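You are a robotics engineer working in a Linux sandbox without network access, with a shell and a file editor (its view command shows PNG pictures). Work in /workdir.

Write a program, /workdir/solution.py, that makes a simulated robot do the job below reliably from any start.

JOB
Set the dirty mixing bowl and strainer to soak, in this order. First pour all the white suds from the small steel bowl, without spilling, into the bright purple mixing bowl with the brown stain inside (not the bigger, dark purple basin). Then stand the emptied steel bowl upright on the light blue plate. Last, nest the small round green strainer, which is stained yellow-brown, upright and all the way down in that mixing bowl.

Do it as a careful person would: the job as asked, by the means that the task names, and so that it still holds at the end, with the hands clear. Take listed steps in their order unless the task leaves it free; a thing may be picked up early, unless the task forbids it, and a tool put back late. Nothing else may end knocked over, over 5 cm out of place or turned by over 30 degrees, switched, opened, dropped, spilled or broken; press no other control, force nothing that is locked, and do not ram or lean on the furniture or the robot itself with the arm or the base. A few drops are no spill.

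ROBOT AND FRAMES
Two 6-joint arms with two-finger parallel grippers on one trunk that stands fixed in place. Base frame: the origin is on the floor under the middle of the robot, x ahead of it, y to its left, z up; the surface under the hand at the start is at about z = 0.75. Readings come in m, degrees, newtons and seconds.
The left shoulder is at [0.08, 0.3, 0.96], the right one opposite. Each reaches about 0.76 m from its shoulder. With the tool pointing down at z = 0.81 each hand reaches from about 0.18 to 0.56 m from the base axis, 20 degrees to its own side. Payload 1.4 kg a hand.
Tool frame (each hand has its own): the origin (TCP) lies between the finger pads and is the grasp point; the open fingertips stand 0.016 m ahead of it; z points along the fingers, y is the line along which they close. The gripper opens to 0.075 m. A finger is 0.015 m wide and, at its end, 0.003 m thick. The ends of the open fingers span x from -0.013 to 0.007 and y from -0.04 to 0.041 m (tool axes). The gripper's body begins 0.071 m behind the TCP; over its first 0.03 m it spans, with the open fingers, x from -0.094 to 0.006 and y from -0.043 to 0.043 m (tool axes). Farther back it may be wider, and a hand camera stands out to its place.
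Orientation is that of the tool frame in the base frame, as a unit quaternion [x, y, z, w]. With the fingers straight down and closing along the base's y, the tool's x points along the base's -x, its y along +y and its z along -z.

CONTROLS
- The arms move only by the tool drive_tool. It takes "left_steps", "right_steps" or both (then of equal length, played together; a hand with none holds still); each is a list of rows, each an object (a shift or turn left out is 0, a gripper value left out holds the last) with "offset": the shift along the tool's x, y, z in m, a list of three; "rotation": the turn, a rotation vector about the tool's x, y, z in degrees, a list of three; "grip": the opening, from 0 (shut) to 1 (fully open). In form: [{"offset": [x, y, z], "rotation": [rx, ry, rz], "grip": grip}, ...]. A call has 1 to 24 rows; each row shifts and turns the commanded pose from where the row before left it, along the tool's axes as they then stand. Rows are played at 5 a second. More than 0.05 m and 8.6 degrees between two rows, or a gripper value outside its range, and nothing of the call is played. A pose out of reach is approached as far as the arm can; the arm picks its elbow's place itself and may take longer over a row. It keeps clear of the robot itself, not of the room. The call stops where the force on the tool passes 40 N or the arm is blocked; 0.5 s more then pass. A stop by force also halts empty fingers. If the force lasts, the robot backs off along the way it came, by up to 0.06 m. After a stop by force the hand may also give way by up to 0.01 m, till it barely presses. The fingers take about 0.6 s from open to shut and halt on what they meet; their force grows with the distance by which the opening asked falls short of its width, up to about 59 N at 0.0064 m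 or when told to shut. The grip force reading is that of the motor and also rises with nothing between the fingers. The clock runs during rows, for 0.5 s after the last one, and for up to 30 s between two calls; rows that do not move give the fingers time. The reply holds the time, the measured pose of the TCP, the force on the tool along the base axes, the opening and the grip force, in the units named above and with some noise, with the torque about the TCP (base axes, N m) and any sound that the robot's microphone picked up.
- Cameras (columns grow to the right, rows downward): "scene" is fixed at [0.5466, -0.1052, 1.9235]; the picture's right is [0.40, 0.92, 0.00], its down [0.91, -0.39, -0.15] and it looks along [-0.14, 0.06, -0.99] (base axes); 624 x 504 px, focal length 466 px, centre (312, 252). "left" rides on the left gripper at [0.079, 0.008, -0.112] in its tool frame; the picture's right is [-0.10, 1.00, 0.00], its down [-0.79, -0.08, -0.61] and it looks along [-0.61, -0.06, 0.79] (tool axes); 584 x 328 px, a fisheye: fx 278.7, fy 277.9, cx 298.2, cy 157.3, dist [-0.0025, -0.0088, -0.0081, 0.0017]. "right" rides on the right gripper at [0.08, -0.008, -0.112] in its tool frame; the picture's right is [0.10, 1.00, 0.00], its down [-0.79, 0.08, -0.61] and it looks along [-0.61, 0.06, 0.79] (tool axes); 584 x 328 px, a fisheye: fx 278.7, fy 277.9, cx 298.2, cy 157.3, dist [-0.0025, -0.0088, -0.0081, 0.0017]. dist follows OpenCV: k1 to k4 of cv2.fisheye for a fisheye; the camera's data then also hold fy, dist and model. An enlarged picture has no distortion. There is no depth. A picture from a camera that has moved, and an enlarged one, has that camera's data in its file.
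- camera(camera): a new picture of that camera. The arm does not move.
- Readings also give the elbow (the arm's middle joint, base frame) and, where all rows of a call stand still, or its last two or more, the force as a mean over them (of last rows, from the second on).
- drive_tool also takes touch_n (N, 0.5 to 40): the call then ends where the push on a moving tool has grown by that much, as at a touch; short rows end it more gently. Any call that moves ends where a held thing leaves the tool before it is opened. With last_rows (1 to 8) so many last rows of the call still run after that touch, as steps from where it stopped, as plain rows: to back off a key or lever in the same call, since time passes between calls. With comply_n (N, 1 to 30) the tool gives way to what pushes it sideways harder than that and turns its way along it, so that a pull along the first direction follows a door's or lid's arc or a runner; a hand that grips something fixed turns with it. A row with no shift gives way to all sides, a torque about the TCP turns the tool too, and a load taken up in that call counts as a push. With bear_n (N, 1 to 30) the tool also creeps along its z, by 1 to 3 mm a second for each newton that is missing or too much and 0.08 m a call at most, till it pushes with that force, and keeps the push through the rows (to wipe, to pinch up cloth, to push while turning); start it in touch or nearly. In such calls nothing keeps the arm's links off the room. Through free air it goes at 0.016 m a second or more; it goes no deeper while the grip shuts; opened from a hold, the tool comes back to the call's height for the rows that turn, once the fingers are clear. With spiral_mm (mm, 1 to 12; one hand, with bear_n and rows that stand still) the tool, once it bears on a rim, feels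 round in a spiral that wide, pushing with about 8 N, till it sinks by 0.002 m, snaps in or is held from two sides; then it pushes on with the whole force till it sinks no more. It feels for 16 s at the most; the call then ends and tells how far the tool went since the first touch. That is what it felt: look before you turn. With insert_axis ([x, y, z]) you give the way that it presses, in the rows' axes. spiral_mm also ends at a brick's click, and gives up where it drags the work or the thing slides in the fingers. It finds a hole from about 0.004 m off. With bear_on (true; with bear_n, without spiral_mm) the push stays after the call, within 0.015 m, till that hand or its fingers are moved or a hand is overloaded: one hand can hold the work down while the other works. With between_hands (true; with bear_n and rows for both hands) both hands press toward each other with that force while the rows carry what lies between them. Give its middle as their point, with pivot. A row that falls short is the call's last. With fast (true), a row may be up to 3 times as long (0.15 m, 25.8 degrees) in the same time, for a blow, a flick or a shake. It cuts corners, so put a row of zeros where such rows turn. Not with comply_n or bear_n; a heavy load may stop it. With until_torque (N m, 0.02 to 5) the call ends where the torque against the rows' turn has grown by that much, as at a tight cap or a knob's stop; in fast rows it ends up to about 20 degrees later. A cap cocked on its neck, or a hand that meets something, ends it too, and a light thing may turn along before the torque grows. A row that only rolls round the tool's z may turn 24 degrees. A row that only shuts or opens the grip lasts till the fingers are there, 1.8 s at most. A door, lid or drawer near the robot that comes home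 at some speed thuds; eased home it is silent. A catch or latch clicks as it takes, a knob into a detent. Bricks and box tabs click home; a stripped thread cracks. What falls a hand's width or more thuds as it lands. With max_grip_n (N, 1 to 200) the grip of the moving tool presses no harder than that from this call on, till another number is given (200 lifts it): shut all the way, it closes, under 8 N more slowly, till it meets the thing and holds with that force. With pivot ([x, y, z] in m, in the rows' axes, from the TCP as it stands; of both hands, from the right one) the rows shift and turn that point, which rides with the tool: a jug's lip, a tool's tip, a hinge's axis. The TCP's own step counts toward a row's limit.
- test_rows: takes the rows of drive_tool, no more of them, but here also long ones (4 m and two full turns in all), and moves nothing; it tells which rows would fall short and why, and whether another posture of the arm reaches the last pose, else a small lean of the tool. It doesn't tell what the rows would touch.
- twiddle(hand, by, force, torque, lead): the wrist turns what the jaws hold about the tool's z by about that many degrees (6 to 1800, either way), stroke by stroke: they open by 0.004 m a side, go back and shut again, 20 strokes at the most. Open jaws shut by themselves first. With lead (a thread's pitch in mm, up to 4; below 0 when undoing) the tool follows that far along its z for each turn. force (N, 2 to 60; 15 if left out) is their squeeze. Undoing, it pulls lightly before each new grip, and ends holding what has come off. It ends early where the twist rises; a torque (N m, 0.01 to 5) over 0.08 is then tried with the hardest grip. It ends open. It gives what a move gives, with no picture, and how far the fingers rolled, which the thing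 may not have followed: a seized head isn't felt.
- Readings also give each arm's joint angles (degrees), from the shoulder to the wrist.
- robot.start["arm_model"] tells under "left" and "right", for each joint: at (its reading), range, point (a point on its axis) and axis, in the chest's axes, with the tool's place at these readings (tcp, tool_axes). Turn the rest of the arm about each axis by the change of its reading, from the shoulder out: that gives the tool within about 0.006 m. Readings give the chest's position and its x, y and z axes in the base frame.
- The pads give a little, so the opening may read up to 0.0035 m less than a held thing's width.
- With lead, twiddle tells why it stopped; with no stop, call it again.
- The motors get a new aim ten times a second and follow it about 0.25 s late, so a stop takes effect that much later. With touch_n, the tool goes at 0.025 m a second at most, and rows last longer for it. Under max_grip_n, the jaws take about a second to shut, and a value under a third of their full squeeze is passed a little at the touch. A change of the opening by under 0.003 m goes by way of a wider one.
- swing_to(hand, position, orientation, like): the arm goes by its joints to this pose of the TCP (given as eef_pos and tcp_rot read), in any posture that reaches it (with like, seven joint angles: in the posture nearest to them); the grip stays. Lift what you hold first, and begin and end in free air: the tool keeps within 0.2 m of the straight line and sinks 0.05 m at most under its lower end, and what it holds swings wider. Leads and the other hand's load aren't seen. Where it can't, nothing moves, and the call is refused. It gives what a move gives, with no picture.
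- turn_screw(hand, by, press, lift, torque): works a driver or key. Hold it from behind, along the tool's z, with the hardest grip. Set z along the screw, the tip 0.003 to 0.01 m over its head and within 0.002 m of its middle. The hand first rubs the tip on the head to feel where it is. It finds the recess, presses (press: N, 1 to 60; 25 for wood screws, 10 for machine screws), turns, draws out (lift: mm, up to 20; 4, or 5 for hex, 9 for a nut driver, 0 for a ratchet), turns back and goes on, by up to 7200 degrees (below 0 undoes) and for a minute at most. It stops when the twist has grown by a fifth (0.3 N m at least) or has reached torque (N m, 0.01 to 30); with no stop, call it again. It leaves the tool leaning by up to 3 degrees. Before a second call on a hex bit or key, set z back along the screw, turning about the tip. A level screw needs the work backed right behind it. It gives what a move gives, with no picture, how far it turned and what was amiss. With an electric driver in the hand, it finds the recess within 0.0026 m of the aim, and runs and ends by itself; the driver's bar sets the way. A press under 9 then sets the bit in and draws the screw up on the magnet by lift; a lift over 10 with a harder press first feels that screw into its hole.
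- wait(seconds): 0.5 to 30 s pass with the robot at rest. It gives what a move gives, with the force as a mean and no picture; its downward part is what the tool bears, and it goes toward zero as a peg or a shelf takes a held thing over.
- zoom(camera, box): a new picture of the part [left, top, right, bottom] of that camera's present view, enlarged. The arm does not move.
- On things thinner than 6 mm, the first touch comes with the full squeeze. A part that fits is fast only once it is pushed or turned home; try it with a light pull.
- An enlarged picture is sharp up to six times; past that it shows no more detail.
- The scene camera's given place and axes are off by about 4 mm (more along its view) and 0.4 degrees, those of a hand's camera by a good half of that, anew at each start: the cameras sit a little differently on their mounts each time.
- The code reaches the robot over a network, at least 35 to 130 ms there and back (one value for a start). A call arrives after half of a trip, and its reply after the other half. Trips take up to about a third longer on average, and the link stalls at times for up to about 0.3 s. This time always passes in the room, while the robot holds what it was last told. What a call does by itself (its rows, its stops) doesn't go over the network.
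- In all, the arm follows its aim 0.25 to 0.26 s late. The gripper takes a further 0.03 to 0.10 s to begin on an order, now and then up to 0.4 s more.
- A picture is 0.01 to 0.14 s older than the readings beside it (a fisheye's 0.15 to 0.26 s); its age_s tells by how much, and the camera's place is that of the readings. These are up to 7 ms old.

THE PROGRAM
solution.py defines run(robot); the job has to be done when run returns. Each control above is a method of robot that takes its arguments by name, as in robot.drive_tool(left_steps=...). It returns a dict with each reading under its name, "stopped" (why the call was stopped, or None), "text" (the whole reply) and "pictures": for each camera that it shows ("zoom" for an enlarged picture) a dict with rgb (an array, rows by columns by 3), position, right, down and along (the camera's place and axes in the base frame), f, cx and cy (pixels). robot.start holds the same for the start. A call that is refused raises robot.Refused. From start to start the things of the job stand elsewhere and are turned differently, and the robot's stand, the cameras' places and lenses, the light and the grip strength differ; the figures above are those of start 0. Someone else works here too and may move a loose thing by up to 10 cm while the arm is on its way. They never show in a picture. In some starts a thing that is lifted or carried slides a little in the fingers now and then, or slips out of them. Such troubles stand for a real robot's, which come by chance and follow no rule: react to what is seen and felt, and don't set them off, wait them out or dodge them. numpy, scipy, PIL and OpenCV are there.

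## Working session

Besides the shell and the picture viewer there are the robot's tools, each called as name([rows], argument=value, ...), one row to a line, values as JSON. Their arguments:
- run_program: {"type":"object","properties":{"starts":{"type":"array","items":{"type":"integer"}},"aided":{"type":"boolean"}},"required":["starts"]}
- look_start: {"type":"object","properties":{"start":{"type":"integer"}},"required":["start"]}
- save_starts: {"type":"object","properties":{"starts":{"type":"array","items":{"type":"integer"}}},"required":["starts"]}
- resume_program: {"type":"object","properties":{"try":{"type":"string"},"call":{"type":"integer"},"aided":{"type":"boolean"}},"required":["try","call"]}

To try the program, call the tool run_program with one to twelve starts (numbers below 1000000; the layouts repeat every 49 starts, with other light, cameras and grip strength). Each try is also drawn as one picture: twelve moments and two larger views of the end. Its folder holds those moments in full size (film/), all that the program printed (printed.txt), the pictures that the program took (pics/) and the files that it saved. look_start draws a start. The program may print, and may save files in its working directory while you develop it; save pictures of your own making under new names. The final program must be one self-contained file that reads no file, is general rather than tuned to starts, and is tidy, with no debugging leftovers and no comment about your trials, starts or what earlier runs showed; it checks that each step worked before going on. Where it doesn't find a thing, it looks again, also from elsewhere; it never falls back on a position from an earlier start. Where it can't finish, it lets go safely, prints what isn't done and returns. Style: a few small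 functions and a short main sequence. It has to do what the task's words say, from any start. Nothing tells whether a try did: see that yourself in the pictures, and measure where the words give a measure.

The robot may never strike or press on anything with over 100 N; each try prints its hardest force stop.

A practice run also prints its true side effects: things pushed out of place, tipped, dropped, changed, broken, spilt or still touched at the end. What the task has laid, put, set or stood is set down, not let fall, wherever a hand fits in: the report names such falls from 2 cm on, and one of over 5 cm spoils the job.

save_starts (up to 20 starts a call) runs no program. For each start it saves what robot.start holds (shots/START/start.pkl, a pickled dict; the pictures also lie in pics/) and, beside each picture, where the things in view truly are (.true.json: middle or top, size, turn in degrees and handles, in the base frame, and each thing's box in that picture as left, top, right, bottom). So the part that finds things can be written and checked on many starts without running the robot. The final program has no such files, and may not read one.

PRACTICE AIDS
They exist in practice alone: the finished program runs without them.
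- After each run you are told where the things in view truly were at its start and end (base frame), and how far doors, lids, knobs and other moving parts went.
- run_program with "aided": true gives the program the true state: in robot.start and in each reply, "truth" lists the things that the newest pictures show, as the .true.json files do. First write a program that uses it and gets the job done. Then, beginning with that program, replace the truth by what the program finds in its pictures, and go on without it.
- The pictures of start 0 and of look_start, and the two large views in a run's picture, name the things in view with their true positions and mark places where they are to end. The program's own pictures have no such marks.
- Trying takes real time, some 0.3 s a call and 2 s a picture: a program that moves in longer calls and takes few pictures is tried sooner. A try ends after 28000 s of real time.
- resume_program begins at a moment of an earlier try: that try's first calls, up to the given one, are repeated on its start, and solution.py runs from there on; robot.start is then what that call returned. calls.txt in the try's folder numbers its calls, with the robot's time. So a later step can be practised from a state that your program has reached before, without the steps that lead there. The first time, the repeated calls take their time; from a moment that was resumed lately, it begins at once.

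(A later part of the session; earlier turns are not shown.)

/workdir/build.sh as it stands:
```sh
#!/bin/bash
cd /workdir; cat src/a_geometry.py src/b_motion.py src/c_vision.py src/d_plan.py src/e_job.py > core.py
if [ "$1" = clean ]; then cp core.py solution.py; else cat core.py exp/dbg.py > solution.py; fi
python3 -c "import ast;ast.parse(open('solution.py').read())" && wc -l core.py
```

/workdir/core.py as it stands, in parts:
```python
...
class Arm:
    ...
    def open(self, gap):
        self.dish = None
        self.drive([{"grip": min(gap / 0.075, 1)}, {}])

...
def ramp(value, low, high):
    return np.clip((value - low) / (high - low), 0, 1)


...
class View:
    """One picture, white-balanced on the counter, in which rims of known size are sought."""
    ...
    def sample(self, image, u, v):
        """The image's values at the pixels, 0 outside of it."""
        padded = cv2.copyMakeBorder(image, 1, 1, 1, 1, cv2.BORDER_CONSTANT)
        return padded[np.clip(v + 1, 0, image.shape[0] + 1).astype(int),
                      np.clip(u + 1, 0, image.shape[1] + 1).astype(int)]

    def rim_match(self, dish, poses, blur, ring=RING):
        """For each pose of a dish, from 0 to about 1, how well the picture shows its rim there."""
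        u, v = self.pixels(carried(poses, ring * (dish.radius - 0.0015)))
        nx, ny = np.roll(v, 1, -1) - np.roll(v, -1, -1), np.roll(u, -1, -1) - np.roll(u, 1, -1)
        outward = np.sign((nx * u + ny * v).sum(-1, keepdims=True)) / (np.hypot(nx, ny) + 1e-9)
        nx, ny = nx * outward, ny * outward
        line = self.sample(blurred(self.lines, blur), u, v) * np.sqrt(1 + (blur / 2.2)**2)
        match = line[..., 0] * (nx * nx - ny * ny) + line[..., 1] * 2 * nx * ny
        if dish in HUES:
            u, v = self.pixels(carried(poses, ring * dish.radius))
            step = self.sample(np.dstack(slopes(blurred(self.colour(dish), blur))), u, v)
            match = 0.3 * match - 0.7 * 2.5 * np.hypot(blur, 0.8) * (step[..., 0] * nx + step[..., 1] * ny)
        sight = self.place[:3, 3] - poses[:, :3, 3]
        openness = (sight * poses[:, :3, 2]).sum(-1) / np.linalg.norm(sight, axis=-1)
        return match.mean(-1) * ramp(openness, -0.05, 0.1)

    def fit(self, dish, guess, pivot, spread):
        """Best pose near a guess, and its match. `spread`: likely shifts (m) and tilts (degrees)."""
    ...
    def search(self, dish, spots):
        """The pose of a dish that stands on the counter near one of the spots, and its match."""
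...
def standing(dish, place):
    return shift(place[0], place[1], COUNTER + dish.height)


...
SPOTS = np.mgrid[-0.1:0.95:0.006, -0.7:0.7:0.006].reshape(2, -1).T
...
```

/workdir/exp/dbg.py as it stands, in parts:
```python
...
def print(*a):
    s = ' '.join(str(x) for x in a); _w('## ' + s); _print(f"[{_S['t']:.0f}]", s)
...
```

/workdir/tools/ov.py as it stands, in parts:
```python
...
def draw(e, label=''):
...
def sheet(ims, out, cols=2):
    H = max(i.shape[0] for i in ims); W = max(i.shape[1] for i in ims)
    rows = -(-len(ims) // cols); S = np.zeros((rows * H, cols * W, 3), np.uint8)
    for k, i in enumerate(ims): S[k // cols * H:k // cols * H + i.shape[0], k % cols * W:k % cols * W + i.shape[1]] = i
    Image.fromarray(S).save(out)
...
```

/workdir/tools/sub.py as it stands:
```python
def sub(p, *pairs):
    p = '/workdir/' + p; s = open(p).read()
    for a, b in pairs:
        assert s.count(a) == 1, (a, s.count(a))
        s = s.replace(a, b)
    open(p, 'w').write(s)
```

run_program(starts=[2009,2013,2017,2021,2025,2029,2033,2037,2041,2045,2049,2053])

```text
start 2009: the program ran to its end; ended at 165 s after 128 calls; force stops 0; side effects: none; picture: runs/037_start2009/film.png
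truly, at the start (base frame, m): sauce bowl middle [0.506, -0.24, 0.773], turned -48.0 degrees; mixing bowl middle [0.459, -0.01, 0.799], turned 101.0 degrees; deep plate middle [0.387, 0.318, 0.765], turned 80.0 degrees; deep strainer middle [0.726, -0.035, 0.792], turned 109.0 degrees; purple bowl top [0.459, -0.01, 0.754], turned 101.0 degrees; rinsing basin middle [0.425, 0.655, 0.803], turned -90.0 degrees
truly, at the end (base frame, m): sauce bowl middle [0.384, 0.324, 0.777], turned -33.0 degrees; mixing bowl middle [0.458, -0.01, 0.799], turned 102.0 degrees; deep plate middle [0.387, 0.318, 0.765], turned 80.0 degrees; deep strainer middle [0.458, -0.01, 0.796], turned 128.0 degrees; purple bowl top [0.458, -0.01, 0.754], turned 102.0 degrees
Done.

start 2013: the program ran to its end; ended at 169 s after 127 calls; force stops 0; side effects: none; picture: runs/037_start2013/film.png
truly, at the start (base frame, m): sauce bowl middle [0.406, -0.268, 0.773], turned -111.0 degrees; mixing bowl middle [0.452, -0.036, 0.799], turned 168.0 degrees; deep plate middle [0.393, 0.319, 0.765], turned -171.0 degrees; deep strainer middle [0.7, 0.0, 0.792], turned -95.0 degrees; purple bowl top [0.452, -0.036, 0.754], turned 168.0 degrees; rinsing basin middle [0.425, 0.655, 0.803], turned -90.0 degrees
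truly, at the end (base frame, m): sauce bowl middle [0.39, 0.317, 0.777], turned -91.0 degrees; mixing bowl middle [0.45, -0.035, 0.799], turned 167.0 degrees; deep plate middle [0.393, 0.319, 0.765], turned -171.0 degrees; deep strainer middle [0.45, -0.035, 0.796], turned -128.0 degrees; purple bowl top [0.45, -0.035, 0.754], turned 167.0 degrees
Done.

start 2017: the program ran to its end; ended at 172 s after 127 calls; force stops 0; side effects: none; picture: runs/037_start2017/film.png
truly, at the start (base frame, m): sauce bowl middle [0.584, -0.261, 0.773], turned -104.0 degrees; mixing bowl middle [0.521, -0.023, 0.799], turned 166.0 degrees; deep plate middle [0.573, 0.338, 0.765], turned 71.0 degrees; deep strainer middle [0.767, -0.035, 0.792], turned 86.0 degrees; purple bowl top [0.521, -0.023, 0.754], turned 166.0 degrees; rinsing basin middle [0.475, 0.655, 0.803], turned -90.0 degrees
truly, at the end (base frame, m): sauce bowl middle [0.571, 0.345, 0.777], turned -51.0 degrees; mixing bowl middle [0.518, -0.024, 0.799], turned 167.0 degrees; deep plate middle [0.573, 0.338, 0.765], turned 71.0 degrees; deep strainer middle [0.518, -0.024, 0.796], turned 81.0 degrees; purple bowl top [0.518, -0.024, 0.754], turned 167.0 degrees
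Done.

start 2021: the program ran to its end; ended at 148 s after 106 calls; force stops 0; side effects: none; picture: runs/037_start2021/film.png
truly, at the start (base frame, m): sauce bowl middle [0.418, -0.144, 0.773], turned -80.0 degrees; mixing bowl middle [0.53, 0.04, 0.799], turned -90.0 degrees; deep plate middle [0.568, 0.35, 0.765], turned -88.0 degrees; deep strainer middle [0.777, 0.037, 0.792], turned -124.0 degrees; purple bowl top [0.53, 0.04, 0.754], turned -90.0 degrees; rinsing basin middle [0.475, 0.705, 0.803], turned -90.0 degrees
truly, at the end (base frame, m): sauce bowl middle [0.565, 0.363, 0.777], turned -137.0 degrees; mixing bowl middle [0.53, 0.039, 0.799], turned -90.0 degrees; deep plate middle [0.568, 0.35, 0.765], turned -88.0 degrees; deep strainer middle [0.53, 0.039, 0.796], turned -136.0 degrees; purple bowl top [0.53, 0.039, 0.754], turned -90.0 degrees
Done.

start 2025: the program ran to its end; ended at 140 s after 106 calls; force stops 0; side effects: none; picture: runs/037_start2025/film.png
truly, at the start (base frame, m): sauce bowl middle [0.438, 0.021, 0.773], turned -45.0 degrees; mixing bowl middle [0.293, 0.254, 0.799], turned -47.0 degrees; deep plate middle [0.058, 0.512, 0.765], turned 179.0 degrees; deep strainer middle [0.503, 0.465, 0.792], turned 146.0 degrees; purple bowl top [0.293, 0.254, 0.754], turned -47.0 degrees; scouring pad middle [0.636, 0.643, 0.761]
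truly, at the end (base frame, m): sauce bowl middle [0.058, 0.512, 0.777], turned 54.0 degrees; mixing bowl middle [0.29, 0.255, 0.799], turned -49.0 degrees; deep plate middle [0.058, 0.512, 0.765], turned 178.0 degrees; deep strainer middle [0.29, 0.255, 0.796], turned 85.0 degrees; purple bowl top [0.29, 0.255, 0.754], turned -49.0 degrees
Done.

start 2029: the program ran to its end; ended at 173 s after 132 calls; force stops 0; side effects: none; picture: runs/037_start2029/film.png
truly, at the start (base frame, m): sauce bowl middle [0.516, -0.234, 0.773], turned -134.0 degrees; mixing bowl middle [0.427, 0.014, 0.799], turned 91.0 degrees; deep plate middle [0.514, 0.333, 0.765], turned 17.0 degrees; deep strainer middle [0.72, 0.047, 0.792], turned -74.0 degrees; purple bowl top [0.427, 0.014, 0.754], turned 91.0 degrees; rinsing basin middle [0.425, 0.705, 0.803], turned -90.0 degrees
truly, at the end (base frame, m): sauce bowl middle [0.518, 0.332, 0.777], turned -99.0 degrees; mixing bowl middle [0.426, 0.014, 0.799], turned 92.0 degrees; deep plate middle [0.514, 0.333, 0.765], turned 17.0 degrees; deep strainer middle [0.426, 0.014, 0.796], turned -107.0 degrees; purple bowl top [0.426, 0.014, 0.754], turned 92.0 degrees
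Done.

start 2033: the program ran to its end; ended at 168 s after 123 calls; force stops 0; side effects: none; picture: runs/037_start2033/film.png
truly, at the start (base frame, m): sauce bowl middle [0.375, -0.253, 0.773], turned 84.0 degrees; mixing bowl middle [0.458, 0.051, 0.799], turned -33.0 degrees; deep plate middle [0.529, 0.412, 0.765], turned 98.0 degrees; deep strainer middle [0.741, 0.085, 0.792], turned 176.0 degrees; purple bowl top [0.458, 0.051, 0.754], turned -33.0 degrees; rinsing basin middle [0.425, 0.705, 0.803], turned -90.0 degrees
truly, at the end (base frame, m): sauce bowl middle [0.527, 0.42, 0.777], turned 79.0 degrees; mixing bowl middle [0.456, 0.052, 0.799], turned -33.0 degrees; deep plate middle [0.529, 0.412, 0.765], turned 98.0 degrees; deep strainer middle [0.456, 0.052, 0.796], turned 149.0 degrees; purple bowl top [0.456, 0.052, 0.754], turned -33.0 degrees; rinsing basin middle [0.425, 0.705, 0.803], turned -90.0 degrees
Mishap: the strainer has been moved
Done.

start 2037: the program ran to its end; ended at 173 s after 135 calls; force stops 0; side effects: none; picture: runs/037_start2037/film.png
truly, at the start (base frame, m): sauce bowl middle [0.384, -0.246, 0.773], turned -91.0 degrees; mixing bowl middle [0.444, -0.012, 0.799], turned 100.0 degrees; deep plate middle [0.431, 0.293, 0.765], turned 14.0 degrees; deep strainer middle [0.749, 0.008, 0.792], turned 87.0 degrees; purple bowl top [0.444, -0.012, 0.754], turned 100.0 degrees; rinsing basin middle [0.475, 0.655, 0.803], turned -90.0 degrees
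truly, at the end (base frame, m): sauce bowl middle [0.43, 0.291, 0.777], turned -172.0 degrees; mixing bowl middle [0.443, -0.013, 0.799], turned 99.0 degrees; deep plate middle [0.431, 0.293, 0.765], turned 14.0 degrees; deep strainer middle [0.443, -0.013, 0.796], turned 12.0 degrees; purple bowl top [0.443, -0.013, 0.754], turned 99.0 degrees
Done.

start 2041: the program ran to its end; ended at 171 s after 128 calls; force stops 0; side effects: none; picture: runs/037_start2041/film.png
truly, at the start (base frame, m): sauce bowl middle [0.525, -0.39, 0.773], turned -180.0 degrees; mixing bowl middle [0.422, -0.113, 0.799], turned 0.0 degrees; deep plate middle [0.436, 0.277, 0.765], turned -91.0 degrees; deep strainer middle [0.728, -0.029, 0.792], turned 76.0 degrees; purple bowl top [0.422, -0.113, 0.754], turned 0.0 degrees; rinsing basin middle [0.425, 0.605, 0.803], turned -90.0 degrees
truly, at the end (base frame, m): sauce bowl middle [0.439, 0.286, 0.777], turned -178.0 degrees; mixing bowl middle [0.421, -0.112, 0.799], turned 0.0 degrees; deep plate middle [0.436, 0.277, 0.765], turned -91.0 degrees; deep strainer middle [0.421, -0.112, 0.797], turned 118.0 degrees; purple bowl top [0.421, -0.112, 0.754], turned 0.0 degrees; rinsing basin middle [0.425, 0.605, 0.803], turned -90.0 degrees
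Done.

start 2045: the program ran to its end; ended at 171 s after 129 calls; force stops 0; side effects: none; picture: runs/037_start2045/film.png
truly, at the start (base frame, m): sauce bowl middle [0.568, -0.257, 0.773], turned 62.0 degrees; mixing bowl middle [0.434, -0.052, 0.799], turned 82.0 degrees; deep plate middle [0.556, 0.293, 0.765], turned -82.0 degrees; deep strainer middle [0.736, -0.04, 0.792], turned 162.0 degrees; purple bowl top [0.434, -0.052, 0.754], turned 82.0 degrees; rinsing basin middle [0.475, 0.605, 0.803], turned -90.0 degrees
truly, at the end (base frame, m): sauce bowl middle [0.555, 0.299, 0.777], turned 75.0 degrees; mixing bowl middle [0.434, -0.051, 0.799], turned 83.0 degrees; deep plate middle [0.556, 0.293, 0.765], turned -82.0 degrees; deep strainer middle [0.434, -0.051, 0.796], turned -161.0 degrees; purple bowl top [0.434, -0.051, 0.754], turned 83.0 degrees
Done.

start 2049: the program ran to its end; ended at 161 s after 128 calls; force stops 0; side effects: none; picture: runs/037_start2049/film.png
truly, at the start (base frame, m): sauce bowl middle [0.362, -0.299, 0.773], turned 108.0 degrees; mixing bowl middle [0.48, -0.06, 0.799], turned -90.0 degrees; deep plate middle [0.43, 0.266, 0.765], turned 109.0 degrees; deep strainer middle [0.68, 0.03, 0.792], turned -90.0 degrees; purple bowl top [0.48, -0.06, 0.754], turned -90.0 degrees; rinsing basin middle [0.425, 0.605, 0.803], turned -90.0 degrees
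truly, at the end (base frame, m): sauce bowl middle [0.429, 0.27, 0.777], turned 20.0 degrees; mixing bowl middle [0.48, -0.057, 0.799], turned -89.0 degrees; deep plate middle [0.43, 0.266, 0.765], turned 109.0 degrees; deep strainer middle [0.479, -0.057, 0.797], turned -126.0 degrees; purple bowl top [0.48, -0.057, 0.754], turned -89.0 degrees; rinsing basin middle [0.425, 0.605, 0.803], turned -90.0 degrees
Done.

start 2053: the program ran to its end; ended at 169 s after 127 calls; force stops 0; side effects: none; picture: runs/037_start2053/film.png
truly, at the start (base frame, m): sauce bowl middle [0.393, -0.194, 0.773], turned -18.0 degrees; mixing bowl middle [0.427, 0.028, 0.799], turned -160.0 degrees; deep plate middle [0.433, 0.322, 0.765], turned -106.0 degrees; deep strainer middle [0.745, 0.035, 0.792], turned 86.0 degrees; purple bowl top [0.427, 0.028, 0.754], turned -160.0 degrees; rinsing basin middle [0.475, 0.705, 0.803], turned -90.0 degrees
truly, at the end (base frame, m): sauce bowl middle [0.428, 0.321, 0.777], turned -93.0 degrees; mixing bowl middle [0.424, 0.03, 0.799], turned -159.0 degrees; deep plate middle [0.433, 0.322, 0.765], turned -106.0 degrees; deep strainer middle [0.424, 0.031, 0.797], turned 31.0 degrees; purple bowl top [0.424, 0.03, 0.754], turned -159.0 degrees
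Done.
```

run_program(starts=[2010,2014,2018,2022,2026,2030,2034,2038,2042,2046,2050,2054])

```text
start 2010: the program ran to its end; ended at 181 s after 138 calls; force stops 0; side effects: none; picture: runs/038_start2010/film.png
truly, at the start (base frame, m): sauce bowl middle [0.472, -0.248, 0.773], turned 25.0 degrees; mixing bowl middle [0.449, -0.028, 0.799], turned -10.0 degrees; deep plate middle [0.438, 0.346, 0.765], turned -25.0 degrees; deep strainer middle [0.68, 0.08, 0.792], turned -90.0 degrees; purple bowl top [0.449, -0.028, 0.754], turned -10.0 degrees; rinsing basin middle [0.425, 0.655, 0.803], turned -90.0 degrees
truly, at the end (base frame, m): sauce bowl middle [0.439, 0.354, 0.777], turned 44.0 degrees; mixing bowl middle [0.448, -0.025, 0.799], turned -11.0 degrees; deep plate middle [0.438, 0.346, 0.765], turned -25.0 degrees; deep strainer middle [0.448, -0.025, 0.796], turned -148.0 degrees; purple bowl top [0.448, -0.025, 0.754], turned -11.0 degrees
Done.

start 2014: the program ran to its end; ended at 170 s after 134 calls; force stops 0; side effects: none; picture: runs/038_start2014/film.png
truly, at the start (base frame, m): sauce bowl middle [0.425, -0.187, 0.773], turned -59.0 degrees; mixing bowl middle [0.457, 0.008, 0.799], turned -91.0 degrees; deep plate middle [0.447, 0.275, 0.765], turned 4.0 degrees; deep strainer middle [0.754, 0.014, 0.792], turned -145.0 degrees; purple bowl top [0.457, 0.008, 0.754], turned -91.0 degrees; rinsing basin middle [0.475, 0.705, 0.803], turned -90.0 degrees
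truly, at the end (base frame, m): sauce bowl middle [0.444, 0.281, 0.777], turned -34.0 degrees; mixing bowl middle [0.453, 0.012, 0.799], turned -92.0 degrees; deep plate middle [0.447, 0.275, 0.765], turned 4.0 degrees; deep strainer middle [0.454, 0.011, 0.796], turned -139.0 degrees; purple bowl top [0.453, 0.012, 0.754], turned -92.0 degrees
Done.

start 2018: the program ran to its end; ended at 191 s after 145 calls; force stops 0; side effects: none; picture: runs/038_start2018/film.png
truly, at the start (base frame, m): sauce bowl middle [0.412, -0.285, 0.773], turned 82.0 degrees; mixing bowl middle [0.446, -0.035, 0.799], turned -18.0 degrees; deep plate middle [0.538, 0.279, 0.765], turned 96.0 degrees; deep strainer middle [0.736, -0.006, 0.792], turned -92.0 degrees; purple bowl top [0.446, -0.035, 0.754], turned -18.0 degrees; rinsing basin middle [0.475, 0.705, 0.803], turned -90.0 degrees
truly, at the end (base frame, m): sauce bowl middle [0.539, 0.282, 0.777], turned 139.0 degrees; mixing bowl middle [0.443, -0.037, 0.799], turned -18.0 degrees; deep plate middle [0.538, 0.279, 0.765], turned 96.0 degrees; deep strainer middle [0.442, -0.037, 0.797], turned -71.0 degrees; purple bowl top [0.443, -0.037, 0.754], turned -18.0 degrees
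Mishap: the hand does not see the strainer where it should be
Done.

start 2022: the program ran to its end; ended at 169 s after 127 calls; force stops 0; side effects: none; picture: runs/038_start2022/film.png
truly, at the start (base frame, m): sauce bowl middle [0.39, -0.273, 0.773], turned -154.0 degrees; mixing bowl middle [0.443, -0.044, 0.799], turned -3.0 degrees; deep plate middle [0.48, 0.243, 0.765], turned 156.0 degrees; deep strainer middle [0.714, -0.104, 0.792], turned -58.0 degrees; purple bowl top [0.443, -0.044, 0.754], turned -3.0 degrees; rinsing basin middle [0.425, 0.605, 0.803], turned -90.0 degrees
truly, at the end (base frame, m): sauce bowl middle [0.479, 0.241, 0.777], turned -132.0 degrees; mixing bowl middle [0.44, -0.044, 0.799], turned -3.0 degrees; deep plate middle [0.48, 0.243, 0.765], turned 156.0 degrees; deep strainer middle [0.44, -0.044, 0.796], turned -43.0 degrees; purple bowl top [0.44, -0.044, 0.754], turned -3.0 degrees
Done.

start 2026: the program ran to its end; ended at 158 s after 124 calls; force stops 0; side effects: none; picture: runs/038_start2026/film.png
truly, at the start (base frame, m): sauce bowl middle [0.525, -0.275, 0.773], turned -173.0 degrees; mixing bowl middle [0.483, -0.066, 0.799], turned -178.0 degrees; deep plate middle [0.391, 0.25, 0.765], turned 174.0 degrees; deep strainer middle [0.743, 0.019, 0.792], turned -166.0 degrees; purple bowl top [0.483, -0.066, 0.754], turned -178.0 degrees; rinsing basin middle [0.425, 0.655, 0.803], turned -90.0 degrees
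truly, at the end (base frame, m): sauce bowl middle [0.387, 0.248, 0.777], turned 177.0 degrees; mixing bowl middle [0.48, -0.066, 0.799], turned 179.0 degrees; deep plate middle [0.391, 0.25, 0.765], turned 174.0 degrees; deep strainer middle [0.48, -0.065, 0.796], turned 155.0 degrees; purple bowl top [0.48, -0.066, 0.754], turned 179.0 degrees
Done.

start 2030: the program ran to its end; ended at 159 s after 125 calls; force stops 0; side effects: none; picture: runs/038_start2030/film.png
truly, at the start (base frame, m): sauce bowl middle [0.378, -0.295, 0.773], turned -46.0 degrees; mixing bowl middle [0.453, -0.035, 0.799], turned 96.0 degrees; deep plate middle [0.5, 0.25, 0.765], turned -90.0 degrees; deep strainer middle [0.68, 0.08, 0.792], turned -90.0 degrees; purple bowl top [0.453, -0.035, 0.754], turned 96.0 degrees; rinsing basin middle [0.425, 0.655, 0.803], turned -90.0 degrees
truly, at the end (base frame, m): sauce bowl middle [0.502, 0.256, 0.777], turned -123.0 degrees; mixing bowl middle [0.451, -0.035, 0.799], turned 97.0 degrees; deep plate middle [0.5, 0.25, 0.765], turned -90.0 degrees; deep strainer middle [0.452, -0.035, 0.796], turned -149.0 degrees; purple bowl top [0.451, -0.035, 0.754], turned 97.0 degrees
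Done.

start 2034: the program ran to its end; ended at 167 s after 123 calls; force stops 0; side effects: none; picture: runs/038_start2034/film.png
truly, at the start (base frame, m): sauce bowl middle [0.39, -0.324, 0.773], turned 0.0 degrees; mixing bowl middle [0.455, -0.035, 0.799], turned -175.0 degrees; deep plate middle [0.385, 0.289, 0.765], turned 2.0 degrees; deep strainer middle [0.68, 0.08, 0.792], turned -90.0 degrees; purple bowl top [0.455, -0.035, 0.754], turned -175.0 degrees; rinsing basin middle [0.425, 0.655, 0.803], turned -90.0 degrees
truly, at the end (base frame, m): sauce bowl middle [0.383, 0.291, 0.777], turned -71.0 degrees; mixing bowl middle [0.453, -0.03, 0.799], turned -175.0 degrees; deep plate middle [0.385, 0.289, 0.765], turned 2.0 degrees; deep strainer middle [0.453, -0.03, 0.797], turned -141.0 degrees; purple bowl top [0.453, -0.03, 0.754], turned -175.0 degrees
Done.

start 2038: the program ran to its end; ended at 171 s after 130 calls; force stops 0; side effects: none; picture: runs/038_start2038/film.png
truly, at the start (base frame, m): sauce bowl middle [0.45, -0.403, 0.773], turned -57.0 degrees; mixing bowl middle [0.482, -0.167, 0.799], turned -48.0 degrees; deep plate middle [0.412, 0.268, 0.765], turned -154.0 degrees; deep strainer middle [0.756, -0.058, 0.792], turned -175.0 degrees; purple bowl top [0.482, -0.167, 0.754], turned -48.0 degrees; rinsing basin middle [0.425, 0.605, 0.803], turned -90.0 degrees
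truly, at the end (base frame, m): sauce bowl middle [0.415, 0.259, 0.777], turned -27.0 degrees; mixing bowl middle [0.485, -0.171, 0.799], turned -48.0 degrees; deep plate middle [0.412, 0.268, 0.765], turned -154.0 degrees; deep strainer middle [0.485, -0.171, 0.797], turned 145.0 degrees; purple bowl top [0.485, -0.171, 0.754], turned -48.0 degrees; rinsing basin middle [0.425, 0.605, 0.803], turned -90.0 degrees
Done.

start 2042: the program ran to its end; ended at 165 s after 130 calls; force stops 0; side effects: none; picture: runs/038_start2042/film.png
truly, at the start (base frame, m): sauce bowl middle [0.495, -0.198, 0.773], turned -4.0 degrees; mixing bowl middle [0.48, -0.01, 0.799], turned -90.0 degrees; deep plate middle [0.461, 0.286, 0.765], turned 39.0 degrees; deep strainer middle [0.699, -0.062, 0.792], turned 6.0 degrees; purple bowl top [0.48, -0.01, 0.754], turned -90.0 degrees; rinsing basin middle [0.425, 0.655, 0.803], turned -90.0 degrees
truly, at the end (base frame, m): sauce bowl middle [0.463, 0.291, 0.777], turned 4.0 degrees; mixing bowl middle [0.48, -0.008, 0.799], turned -90.0 degrees; deep plate middle [0.461, 0.286, 0.765], turned 39.0 degrees; deep strainer middle [0.48, -0.008, 0.797], turned 15.0 degrees; purple bowl top [0.48, -0.008, 0.754], turned -90.0 degrees
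Done.

start 2046: the program ran to its end; ended at 147 s after 111 calls; force stops 0; side effects: none; picture: runs/038_start2046/film.png
truly, at the start (base frame, m): sauce bowl middle [0.451, 0.03, 0.773], turned -62.0 degrees; mixing bowl middle [0.31, 0.244, 0.799], turned 141.0 degrees; deep plate middle [0.103, 0.504, 0.765], turned 154.0 degrees; deep strainer middle [0.496, 0.51, 0.792], turned 50.0 degrees; purple bowl top [0.31, 0.244, 0.754], turned 141.0 degrees; scouring pad middle [0.671, 0.608, 0.761]
truly, at the end (base frame, m): sauce bowl middle [0.103, 0.509, 0.777], turned 32.0 degrees; mixing bowl middle [0.31, 0.245, 0.799], turned 141.0 degrees; deep plate middle [0.103, 0.504, 0.765], turned 154.0 degrees; deep strainer middle [0.31, 0.245, 0.796], turned -16.0 degrees; purple bowl top [0.31, 0.245, 0.754], turned 141.0 degrees
Done.

start 2050: the program ran to its end; ended at 259 s after 188 calls; force stops 1, the hardest at 44 N; side effects: none; picture: runs/038_start2050/film.png
truly, at the start (base frame, m): sauce bowl middle [0.135, -0.476, 0.774], turned -122.0 degrees; mixing bowl middle [0.292, -0.292, 0.799], turned 144.0 degrees; deep plate middle [0.522, -0.088, 0.765], turned -33.0 degrees; deep strainer middle [0.573, -0.389, 0.792], turned -135.0 degrees; purple bowl top [0.292, -0.292, 0.754], turned 144.0 degrees
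truly, at the end (base frame, m): sauce bowl middle [0.522, -0.091, 0.777], turned -175.0 degrees; mixing bowl middle [0.292, -0.288, 0.799], turned 145.0 degrees; deep plate middle [0.522, -0.088, 0.765], turned -33.0 degrees; deep strainer middle [0.292, -0.288, 0.796], turned -81.0 degrees; purple bowl top [0.292, -0.288, 0.754], turned 145.0 degrees
Mishap: the hand does not see the steel bowl where it should be
Mishap: the right arm was stopped: stopped in row 2 (right hand): the force on the tool passed its limit at 44 N (the readings are from after the stop); the commanded pose is now the measured one
Mishap: the hand does not see the steel bowl where it should be
Mishap: the hand does not see the steel bowl where it should be
Done.

start 2054: the program ran to its end; ended at 147 s after 105 calls; force stops 0; side effects: none; picture: runs/038_start2054/film.png
truly, at the start (base frame, m): sauce bowl middle [0.485, 0.086, 0.773], turned 85.0 degrees; mixing bowl middle [0.296, 0.262, 0.799], turned -16.0 degrees; deep plate middle [0.091, 0.493, 0.765], turned -58.0 degrees; deep strainer middle [0.535, 0.501, 0.792], turned -128.0 degrees; purple bowl top [0.296, 0.262, 0.754], turned -16.0 degrees; scouring pad middle [0.636, 0.643, 0.761]
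truly, at the end (base frame, m): sauce bowl middle [0.088, 0.495, 0.777], turned 168.0 degrees; mixing bowl middle [0.297, 0.262, 0.799], turned -15.0 degrees; deep plate middle [0.091, 0.493, 0.765], turned -58.0 degrees; deep strainer middle [0.298, 0.263, 0.797], turned 152.0 degrees; purple bowl top [0.297, 0.262, 0.754], turned -15.0 degrees
Done.
```

View /workdir/runs/038_start2050/film.png

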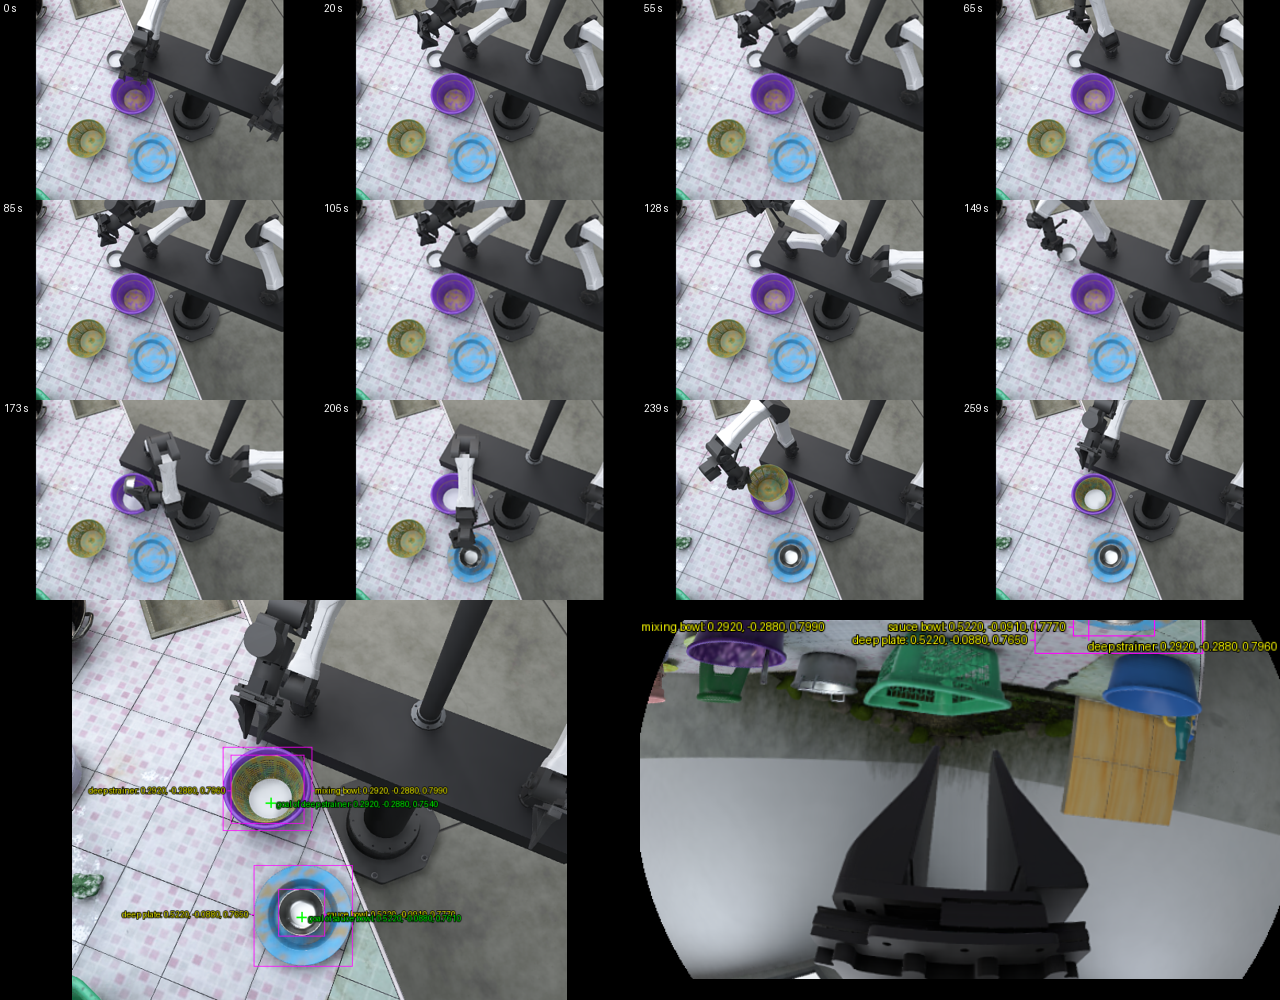

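```bash
cd /workdir && cp solution.py solution_v5_clean.py; ls runs/038_start2050/pics/*.png | xargs -n1 basename | head -32 | tr '\n' ' '; echo; sed -n 1,45p runs/038_start2050/calls.txt | tr '\n' ';'; python3 - <<'E'
import sys,glob,json,numpy as np,cv2
sys.path.insert(0,'/workdir'); sys.path.insert(0,'tools')
import core as c, ov
from PIL import Image
def load(p):
    d=json.load(open(p[:-4]+'.json')); d['rgb']=np.array(Image.open(p).convert('RGB')); return d
print()
for p in sorted(glob.glob(f'runs/038_start2050/pics/*_scene.png'))[:12]:
    T,m=c.View(load(p)).search(c.STEEL,c.SPOTS); print(p[-13:],T[:2,3].round(3),round(float(m),2))
E
```

```text
000_left.png 000_right.png 000_scene.png 010_scene.png 016_scene.png 022_scene.png 023_right.png 036_scene.png 042_scene.png 047_scene.png 048_right.png 050_scene.png 051_right.png 054_right.png 059_right.png 071_scene.png 077_scene.png 078_right.png 089_scene.png 095_scene.png 096_right.png 108_scene.png 113_scene.png 114_right.png 117_scene.png 118_right.png 120_right.png 126_right.png 129_right.png 133_right.png 134_scene.png 137_right.png 
1 1.4 s test_rows;2 4.4 s drive_tool;3 4.5 s test_rows;4 7.5 s drive_tool;5 7.5 s test_rows;6 9.8 s drive_tool;7 9.8 s test_rows;8 12.2 s drive_tool;9 12.3 s camera;10 13.7 s test_rows;11 16.9 s drive_tool;12 17.0 s test_rows;13 19.8 s drive_tool;14 19.9 s camera;15 21.2 s test_rows;16 22.4 s drive_tool;17 27.8 s drive_tool;18 29.4 s drive_tool;19 29.6 s camera;20 30.3 s camera;21 31.4 s drive_tool;22 31.5 s test_rows;23 33.5 s drive_tool;24 33.6 s test_rows;25 36.2 s drive_tool;26 36.3 s test_rows;27 39.1 s drive_tool;28 39.2 s test_rows;29 44.6 s drive_tool;30 47.8 s drive_tool;31 47.9 s camera;32 49.1 s test_rows;33 51.9 s drive_tool;34 52.0 s test_rows;35 54.8 s drive_tool;36 54.9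 s camera;37 56.1 s test_rows;38 57.1 s drive_tool;39 61.3 s drive_tool;40 61.4 s camera;41 61.9 s camera;42 64.5 s drive_tool;43 64.6 s camera;44 65.2 s camera;45 67.3 s drive_tool;
000_scene.png [ 0.13  -0.481] 0.55
010_scene.png [0.554 0.085] 0.34
016_scene.png [-0.037 -0.514] 0.56
022_scene.png [ 0.13  -0.481] 0.47
036_scene.png [ 0.156 -0.503] 0.34
042_scene.png [-0.031 -0.513] 0.55
047_scene.png [ 0.13  -0.481] 0.52
050_scene.png [ 0.13  -0.481] 0.53
071_scene.png [-0.038 -0.512] 0.56
077_scene.png [ 0.13  -0.482] 0.51
089_scene.png [-0.036 -0.511] 0.54
095_scene.png [ 0.13  -0.482] 0.51xargs: basename: terminated by signal 13
```

```bash
cd /workdir && python3 - <<'E'
import sys,glob,json,numpy as np,cv2
sys.path.insert(0,'/workdir'); sys.path.insert(0,'tools')
import core as c, ov
from PIL import Image
def load(p):
    d=json.load(open(p[:-4]+'.json')); d['rgb']=np.array(Image.open(p).convert('RGB')); return d
R='runs/038_start2050/pics/'
ims=[]
for n in ['016_scene','050_scene']:
    d=load(R+n+'.png'); T,m=c.View(d).search(c.STEEL,c.SPOTS)
    ims.append(ov.draw(dict(pic=d,fits=[dict(guess=T,pose=T,match=m,dish='steel bowl')]),n)[:328,:584])
for n in ['048_right','051_right','054_right','059_right']:
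    d=load(R+n+'.png'); g=c.standing(c.STEEL,[-.031,-.513])
    T,m=c.View(d).fit(c.STEEL,g,np.array(d['position']),c.FIRST_SIGHT); print(n,np.round(d['position'],3),m,(T-g)[:3,3].round(3))
    ims.append(ov.draw(dict(pic=d,fits=[dict(guess=g,pose=T,match=m,dish='steel bowl')]),n))
ov.sheet(ims,'view/fp.png',2)
E
```

```text
048_right [-0.209 -0.522  0.899] 0.4606917009310682 [ 0.008  0.031 -0.018]
051_right [-0.183 -0.496  0.87 ] 0.34991016077301534 [-0.005  0.002 -0.005]
054_right [-0.16  -0.489  0.841] 0.5629064889030779 [ 0.011 -0.006  0.042]
059_right [-0.163 -0.484  0.834] 0.5678231800567622 [ 0.01  -0.003  0.041]
```

View /workdir/view/fp.png

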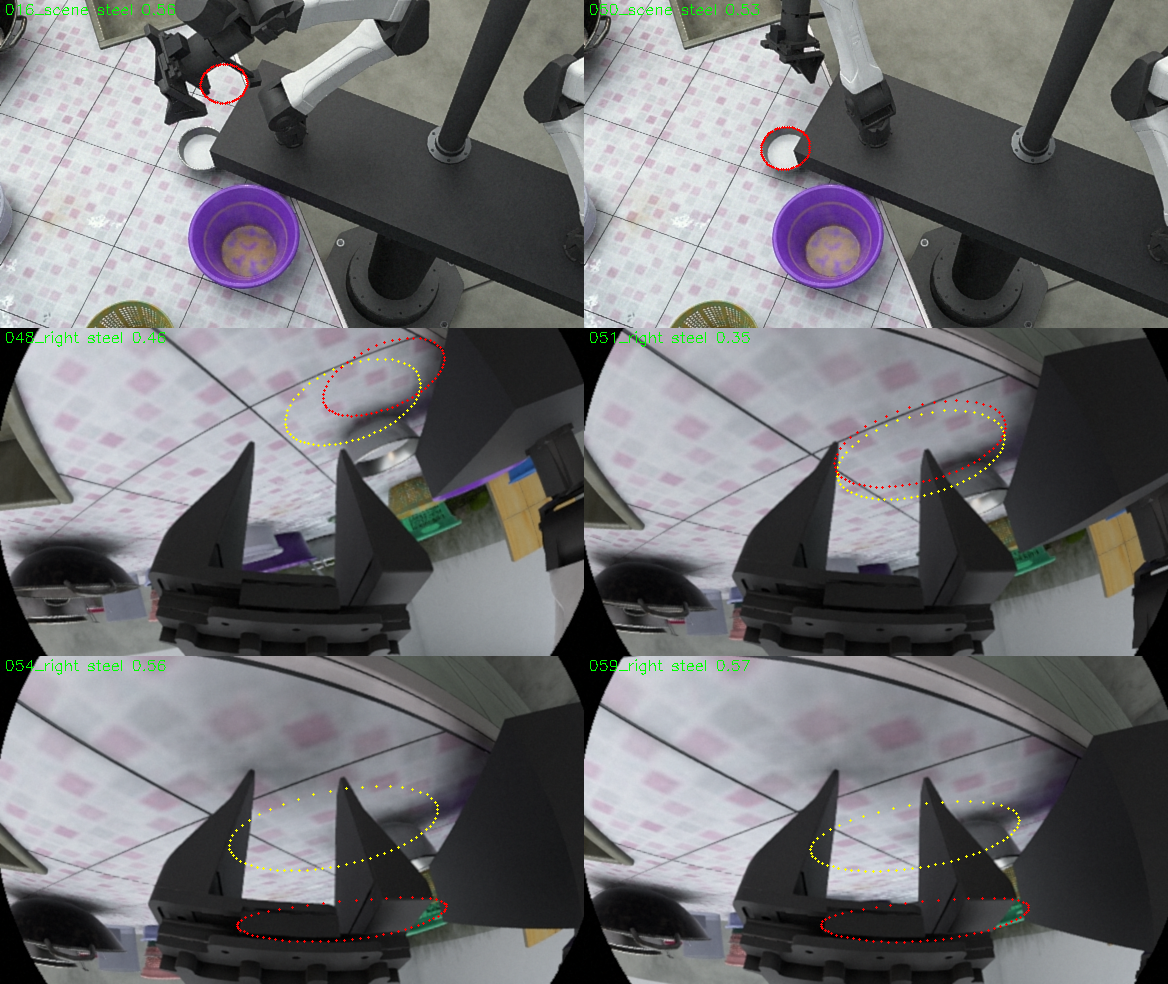

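```bash
cd /workdir && cp core.py core_v5.py && python3 - <<'E'
import sys; sys.path.insert(0,'tools')
from sub import sub
sub('src/c_vision.py',
("""            match = 0.3 * match - 0.7 * 2.5 * np.hypot(blur, 0.8) * (step[..., 0] * nx + step[..., 1] * ny)
""", """            match = 0.3 * match - 0.7 * 2.5 * np.hypot(blur, 0.8) * (step[..., 0] * nx + step[..., 1] * ny)
        elif not self.close_up:  # gaps between the robot's black parts are no rims
            match *= ramp(self.sample(self.value, u + 4 * nx, v + 4 * ny), 0.33, 0.45)
"""))
E
./build.sh clean && cat > tools/steel_eval.py <<'E'
"""steel bowl in scene pictures: match at the true place and the best one elsewhere, old and new"""
import sys,glob,pickle,json,numpy as np,importlib
sys.path.insert(0,'/workdir')
from PIL import Image
c=importlib.import_module(sys.argv[1])
def load(p):
    d=json.load(open(p[:-4]+'.json')); d['rgb']=np.array(Image.open(p).convert('RGB')); return d
data=[]; rng=np.random.default_rng(0)
for run in sorted(glob.glob('/workdir/runs/0*')):
    n=int(run.split('/')[-1][:3])
    if n<12 or n>31: continue
    odd=int(run.split('start')[-1])%49 in (16,37,41,45)
    try: L=pickle.load(open(run+'/log.pkl','rb'))
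    except Exception: continue
    for i,e in enumerate(L):
        if e['pic'].get('model')!='fisheye' and any(f['dish']=='steel bowl' and 'search' in f['who'] for f in e['fits']) and 'sauce bowl' in e['truth']:
            t=e['truth']['sauce bowl']
            if t[0][2]<.78 and (odd or rng.random()<.3): data.append((f"{run.split('/')[-1]}#{i}",e['pic'],np.array(t[0][:2])))
for p in sorted(glob.glob('/workdir/runs/038_start2050/pics/*_scene.png'))[:15]: data.append(('2050 '+p[-13:-10],load(p),np.array([.135,-.476])))
out=[]
for name,pic,t in data:
    v=c.View(pic); d=np.linalg.norm(c.SPOTS-t,axis=1)
    T,m=v.search(c.STEEL,c.SPOTS[d<.03]); F,f=v.search(c.STEEL,c.SPOTS[d>.05])
    out.append((name,float(m),float(np.linalg.norm(T[:2,3]-t)),float(f),F[:2,3].round(2)))
pickle.dump(out,open(f'/workdir/exp/steel_{sys.argv[1]}.pkl','wb'))
E
(python3 tools/steel_eval.py core & python3 tools/steel_eval.py core_v5; wait); python3 - <<'E'
import pickle,numpy as np
A=pickle.load(open('/workdir/exp/steel_core_v5.pkl','rb')); B=pickle.load(open('/workdir/exp/steel_core.pkl','rb'))
print(len(A))
for n,X in (('old',A),('new',B)):
    print(n,'true pct',np.percentile([x[1] for x in X],[2,5,10,25,50]).round(2),'false pct',np.percentile([x[3] for x in X],[50,90,97,99,100]).round(2), 'off>15mm&m>.45',sum(x[2]>.02 and x[1]>.45 for x in X))
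print('worst false', [(x[0],round(x[3],2),tuple(x[4].tolist())) for x in sorted(B,key=lambda x:-x[3])[:8]])
print('biggest true loss', [(a[0],round(a[1],2),round(b[1],2)) for a,b in sorted(zip(A,B),key=lambda ab:ab[1][1]-ab[0][1])[:14]])
print([(a[0],round(a[1],2),round(b[1],2),round(a[3],2),round(b[3],2)) for a,b in zip(A,B) if a[0].startswith('2050')])
E
```

```text
857 core.py
449
old true pct [0.23 0.27 0.4  0.66 0.85] false pct [0.37 0.48 0.53 0.57 0.58] off>15mm&m>.45 3
new true pct [0.15 0.24 0.38 0.61 0.79] false pct [0.34 0.37 0.38 0.4  0.61] off>15mm&m>.45 5
worst false [('013_start20#3', 0.61, (0.52, -0.2)), ('030_start16#33', 0.45, (0.41, 0.49)), ('029_start16#34', 0.45, (0.41, 0.49)), ('021_start79#29', 0.43, (0.39, -0.18)), ('028_start177#37', 0.42, (0.4, 0.42)), ('028_start127#27', 0.39, (0.34, -0.51)), ('028_start127#35', 0.39, (0.34, -0.51)), ('028_start132#1', 0.39, (0.39, -0.49))]
biggest true loss [('029_start21#50', 0.63, 0.45), ('029_start21#98', 0.93, 0.75), ('029_start21#99', 0.92, 0.75), ('014_start45#23', 0.91, 0.74), ('029_start1#1', 0.79, 0.63), ('029_start21#80', 0.89, 0.73), ('015_start2#1', 0.82, 0.66), ('029_start21#81', 0.9, 0.74), ('014_start45#30', 0.9, 0.75), ('013_start2#1', 0.82, 0.67), ('013_start2#2', 0.74, 0.6), ('030_start21#38', 0.99, 0.85), ('029_start16#53', 0.24, 0.09), ('029_start1#6', 0.68, 0.54)]
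[('2050 000', 0.55, 0.51, 0.37, 0.34), ('2050 010', 0.26, 0.24, 0.34, 0.34), ('2050 016', 0.51, 0.52, 0.56, 0.33), ('2050 022', 0.47, 0.47, 0.37, 0.33), ('2050 036', 0.41, 0.4, 0.33, 0.33), ('2050 042', 0.51, 0.52, 0.55, 0.33), ('2050 047', 0.52, 0.52, 0.37, 0.34), ('2050 050', 0.53, 0.52, 0.33, 0.33), ('2050 071', 0.53, 0.52, 0.56, 0.34), ('2050 077', 0.51, 0.51, 0.37, 0.32), ('2050 089', 0.53, 0.53, 0.54, 0.33), ('2050 095', 0.51, 0.51, 0.36, 0.32), ('2050 108', 0.52, 0.53, 0.41, 0.33), ('2050 113', 0.49, 0.51, 0.5, 0.33), ('2050 117', 0.39, 0.41, 0.42, 0.34)]
```

```bash
cd /workdir && sed -i 's/u + 4 \* nx, v + 4 \* ny/u + 7 * nx, v + 7 * ny/' src/c_vision.py && ./build.sh clean && cp exp/steel_core.pkl exp/steel_4px.pkl && python3 tools/steel_eval.py core; python3 - <<'E'
import pickle,numpy as np,sys
sys.path.insert(0,'tools'); import ov, core as c
A=pickle.load(open('/workdir/exp/steel_core_v5.pkl','rb')); B=pickle.load(open('/workdir/exp/steel_core.pkl','rb'))
for n,X in (('old',A),('new',B)):
    print(n,'true pct',np.percentile([x[1] for x in X],[2,5,10,25,50]).round(2),'false pct',np.percentile([x[3] for x in X],[50,90,97,99,100]).round(2), 'off>20mm&m>.45',[(x[0],round(x[1],2),round(x[2],3)) for x in X if x[2]>.02 and x[1]>.45])
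print('worst false', [(x[0],round(x[3],2),tuple(x[4].tolist())) for x in sorted(B,key=lambda x:-x[3])[:8]])
print('biggest true loss', [(a[0],round(a[1],2),round(b[1],2)) for a,b in sorted(zip(A,B),key=lambda ab:ab[1][1]-ab[0][1])[:8]])
print([(round(b[1],2),round(b[3],2)) for b in B if b[0].startswith('2050')])
ims=[]
for x in sorted(B,key=lambda x:-x[3])[:6]:
    if '#' not in x[0]: continue
    r,i=x[0].split('#'); e=pickle.load(open(f'runs/{r}/log.pkl','rb'))[int(i)]; P=c.standing(c.STEEL,x[4])
    im=ov.draw(dict(pic=e['pic'],fits=[dict(guess=c.standing(c.STEEL,e['truth']['sauce bowl'][0]),pose=P,match=x[3],dish='steel bowl')]),x[0])
    import cv2; ims.append(cv2.resize(im,None,fx=.7,fy=.7,interpolation=cv2.INTER_AREA))
ov.sheet(ims,'view/fp.png',3)
E
```

```text
857 core.py
old true pct [0.23 0.27 0.4  0.66 0.85] false pct [0.37 0.48 0.53 0.57 0.58] off>20mm&m>.45 [('012_start15#2', 0.52, 0.022), ('028_start127#27', 0.46, 0.031), ('029_start4#51', 0.79, 0.021)]
new true pct [0.14 0.23 0.39 0.62 0.81] false pct [0.34 0.37 0.38 0.41 0.64] off>20mm&m>.45 [('029_start4#51', 0.79, 0.021)]
worst false [('013_start20#3', 0.64, (0.52, -0.2)), ('021_start79#29', 0.46, (0.39, -0.18)), ('030_start16#33', 0.45, (0.41, 0.49)), ('029_start16#34', 0.44, (0.41, 0.49)), ('028_start177#37', 0.42, (0.4, 0.42)), ('016_start45#22', 0.4, (0.35, 0.54)), ('028_start127#27', 0.39, (0.34, -0.51)), ('028_start127#35', 0.39, (0.34, -0.51))]
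biggest true loss [('014_start45#23', 0.91, 0.7), ('014_start45#30', 0.9, 0.71), ('016_start45#29', 0.83, 0.64), ('014_start45#36', 0.9, 0.72), ('014_start45#22', 0.91, 0.74), ('029_start21#50', 0.63, 0.46), ('014_start45#21', 0.9, 0.74), ('016_start45#22', 0.84, 0.68)]
[(0.52, 0.33), (0.22, 0.34), (0.52, 0.33), (0.48, 0.34), (0.4, 0.33), (0.52, 0.34), (0.53, 0.34), (0.53, 0.33), (0.53, 0.34), (0.52, 0.32), (0.52, 0.33), (0.52, 0.33), (0.53, 0.33), (0.51, 0.33), (0.41, 0.34)]
```

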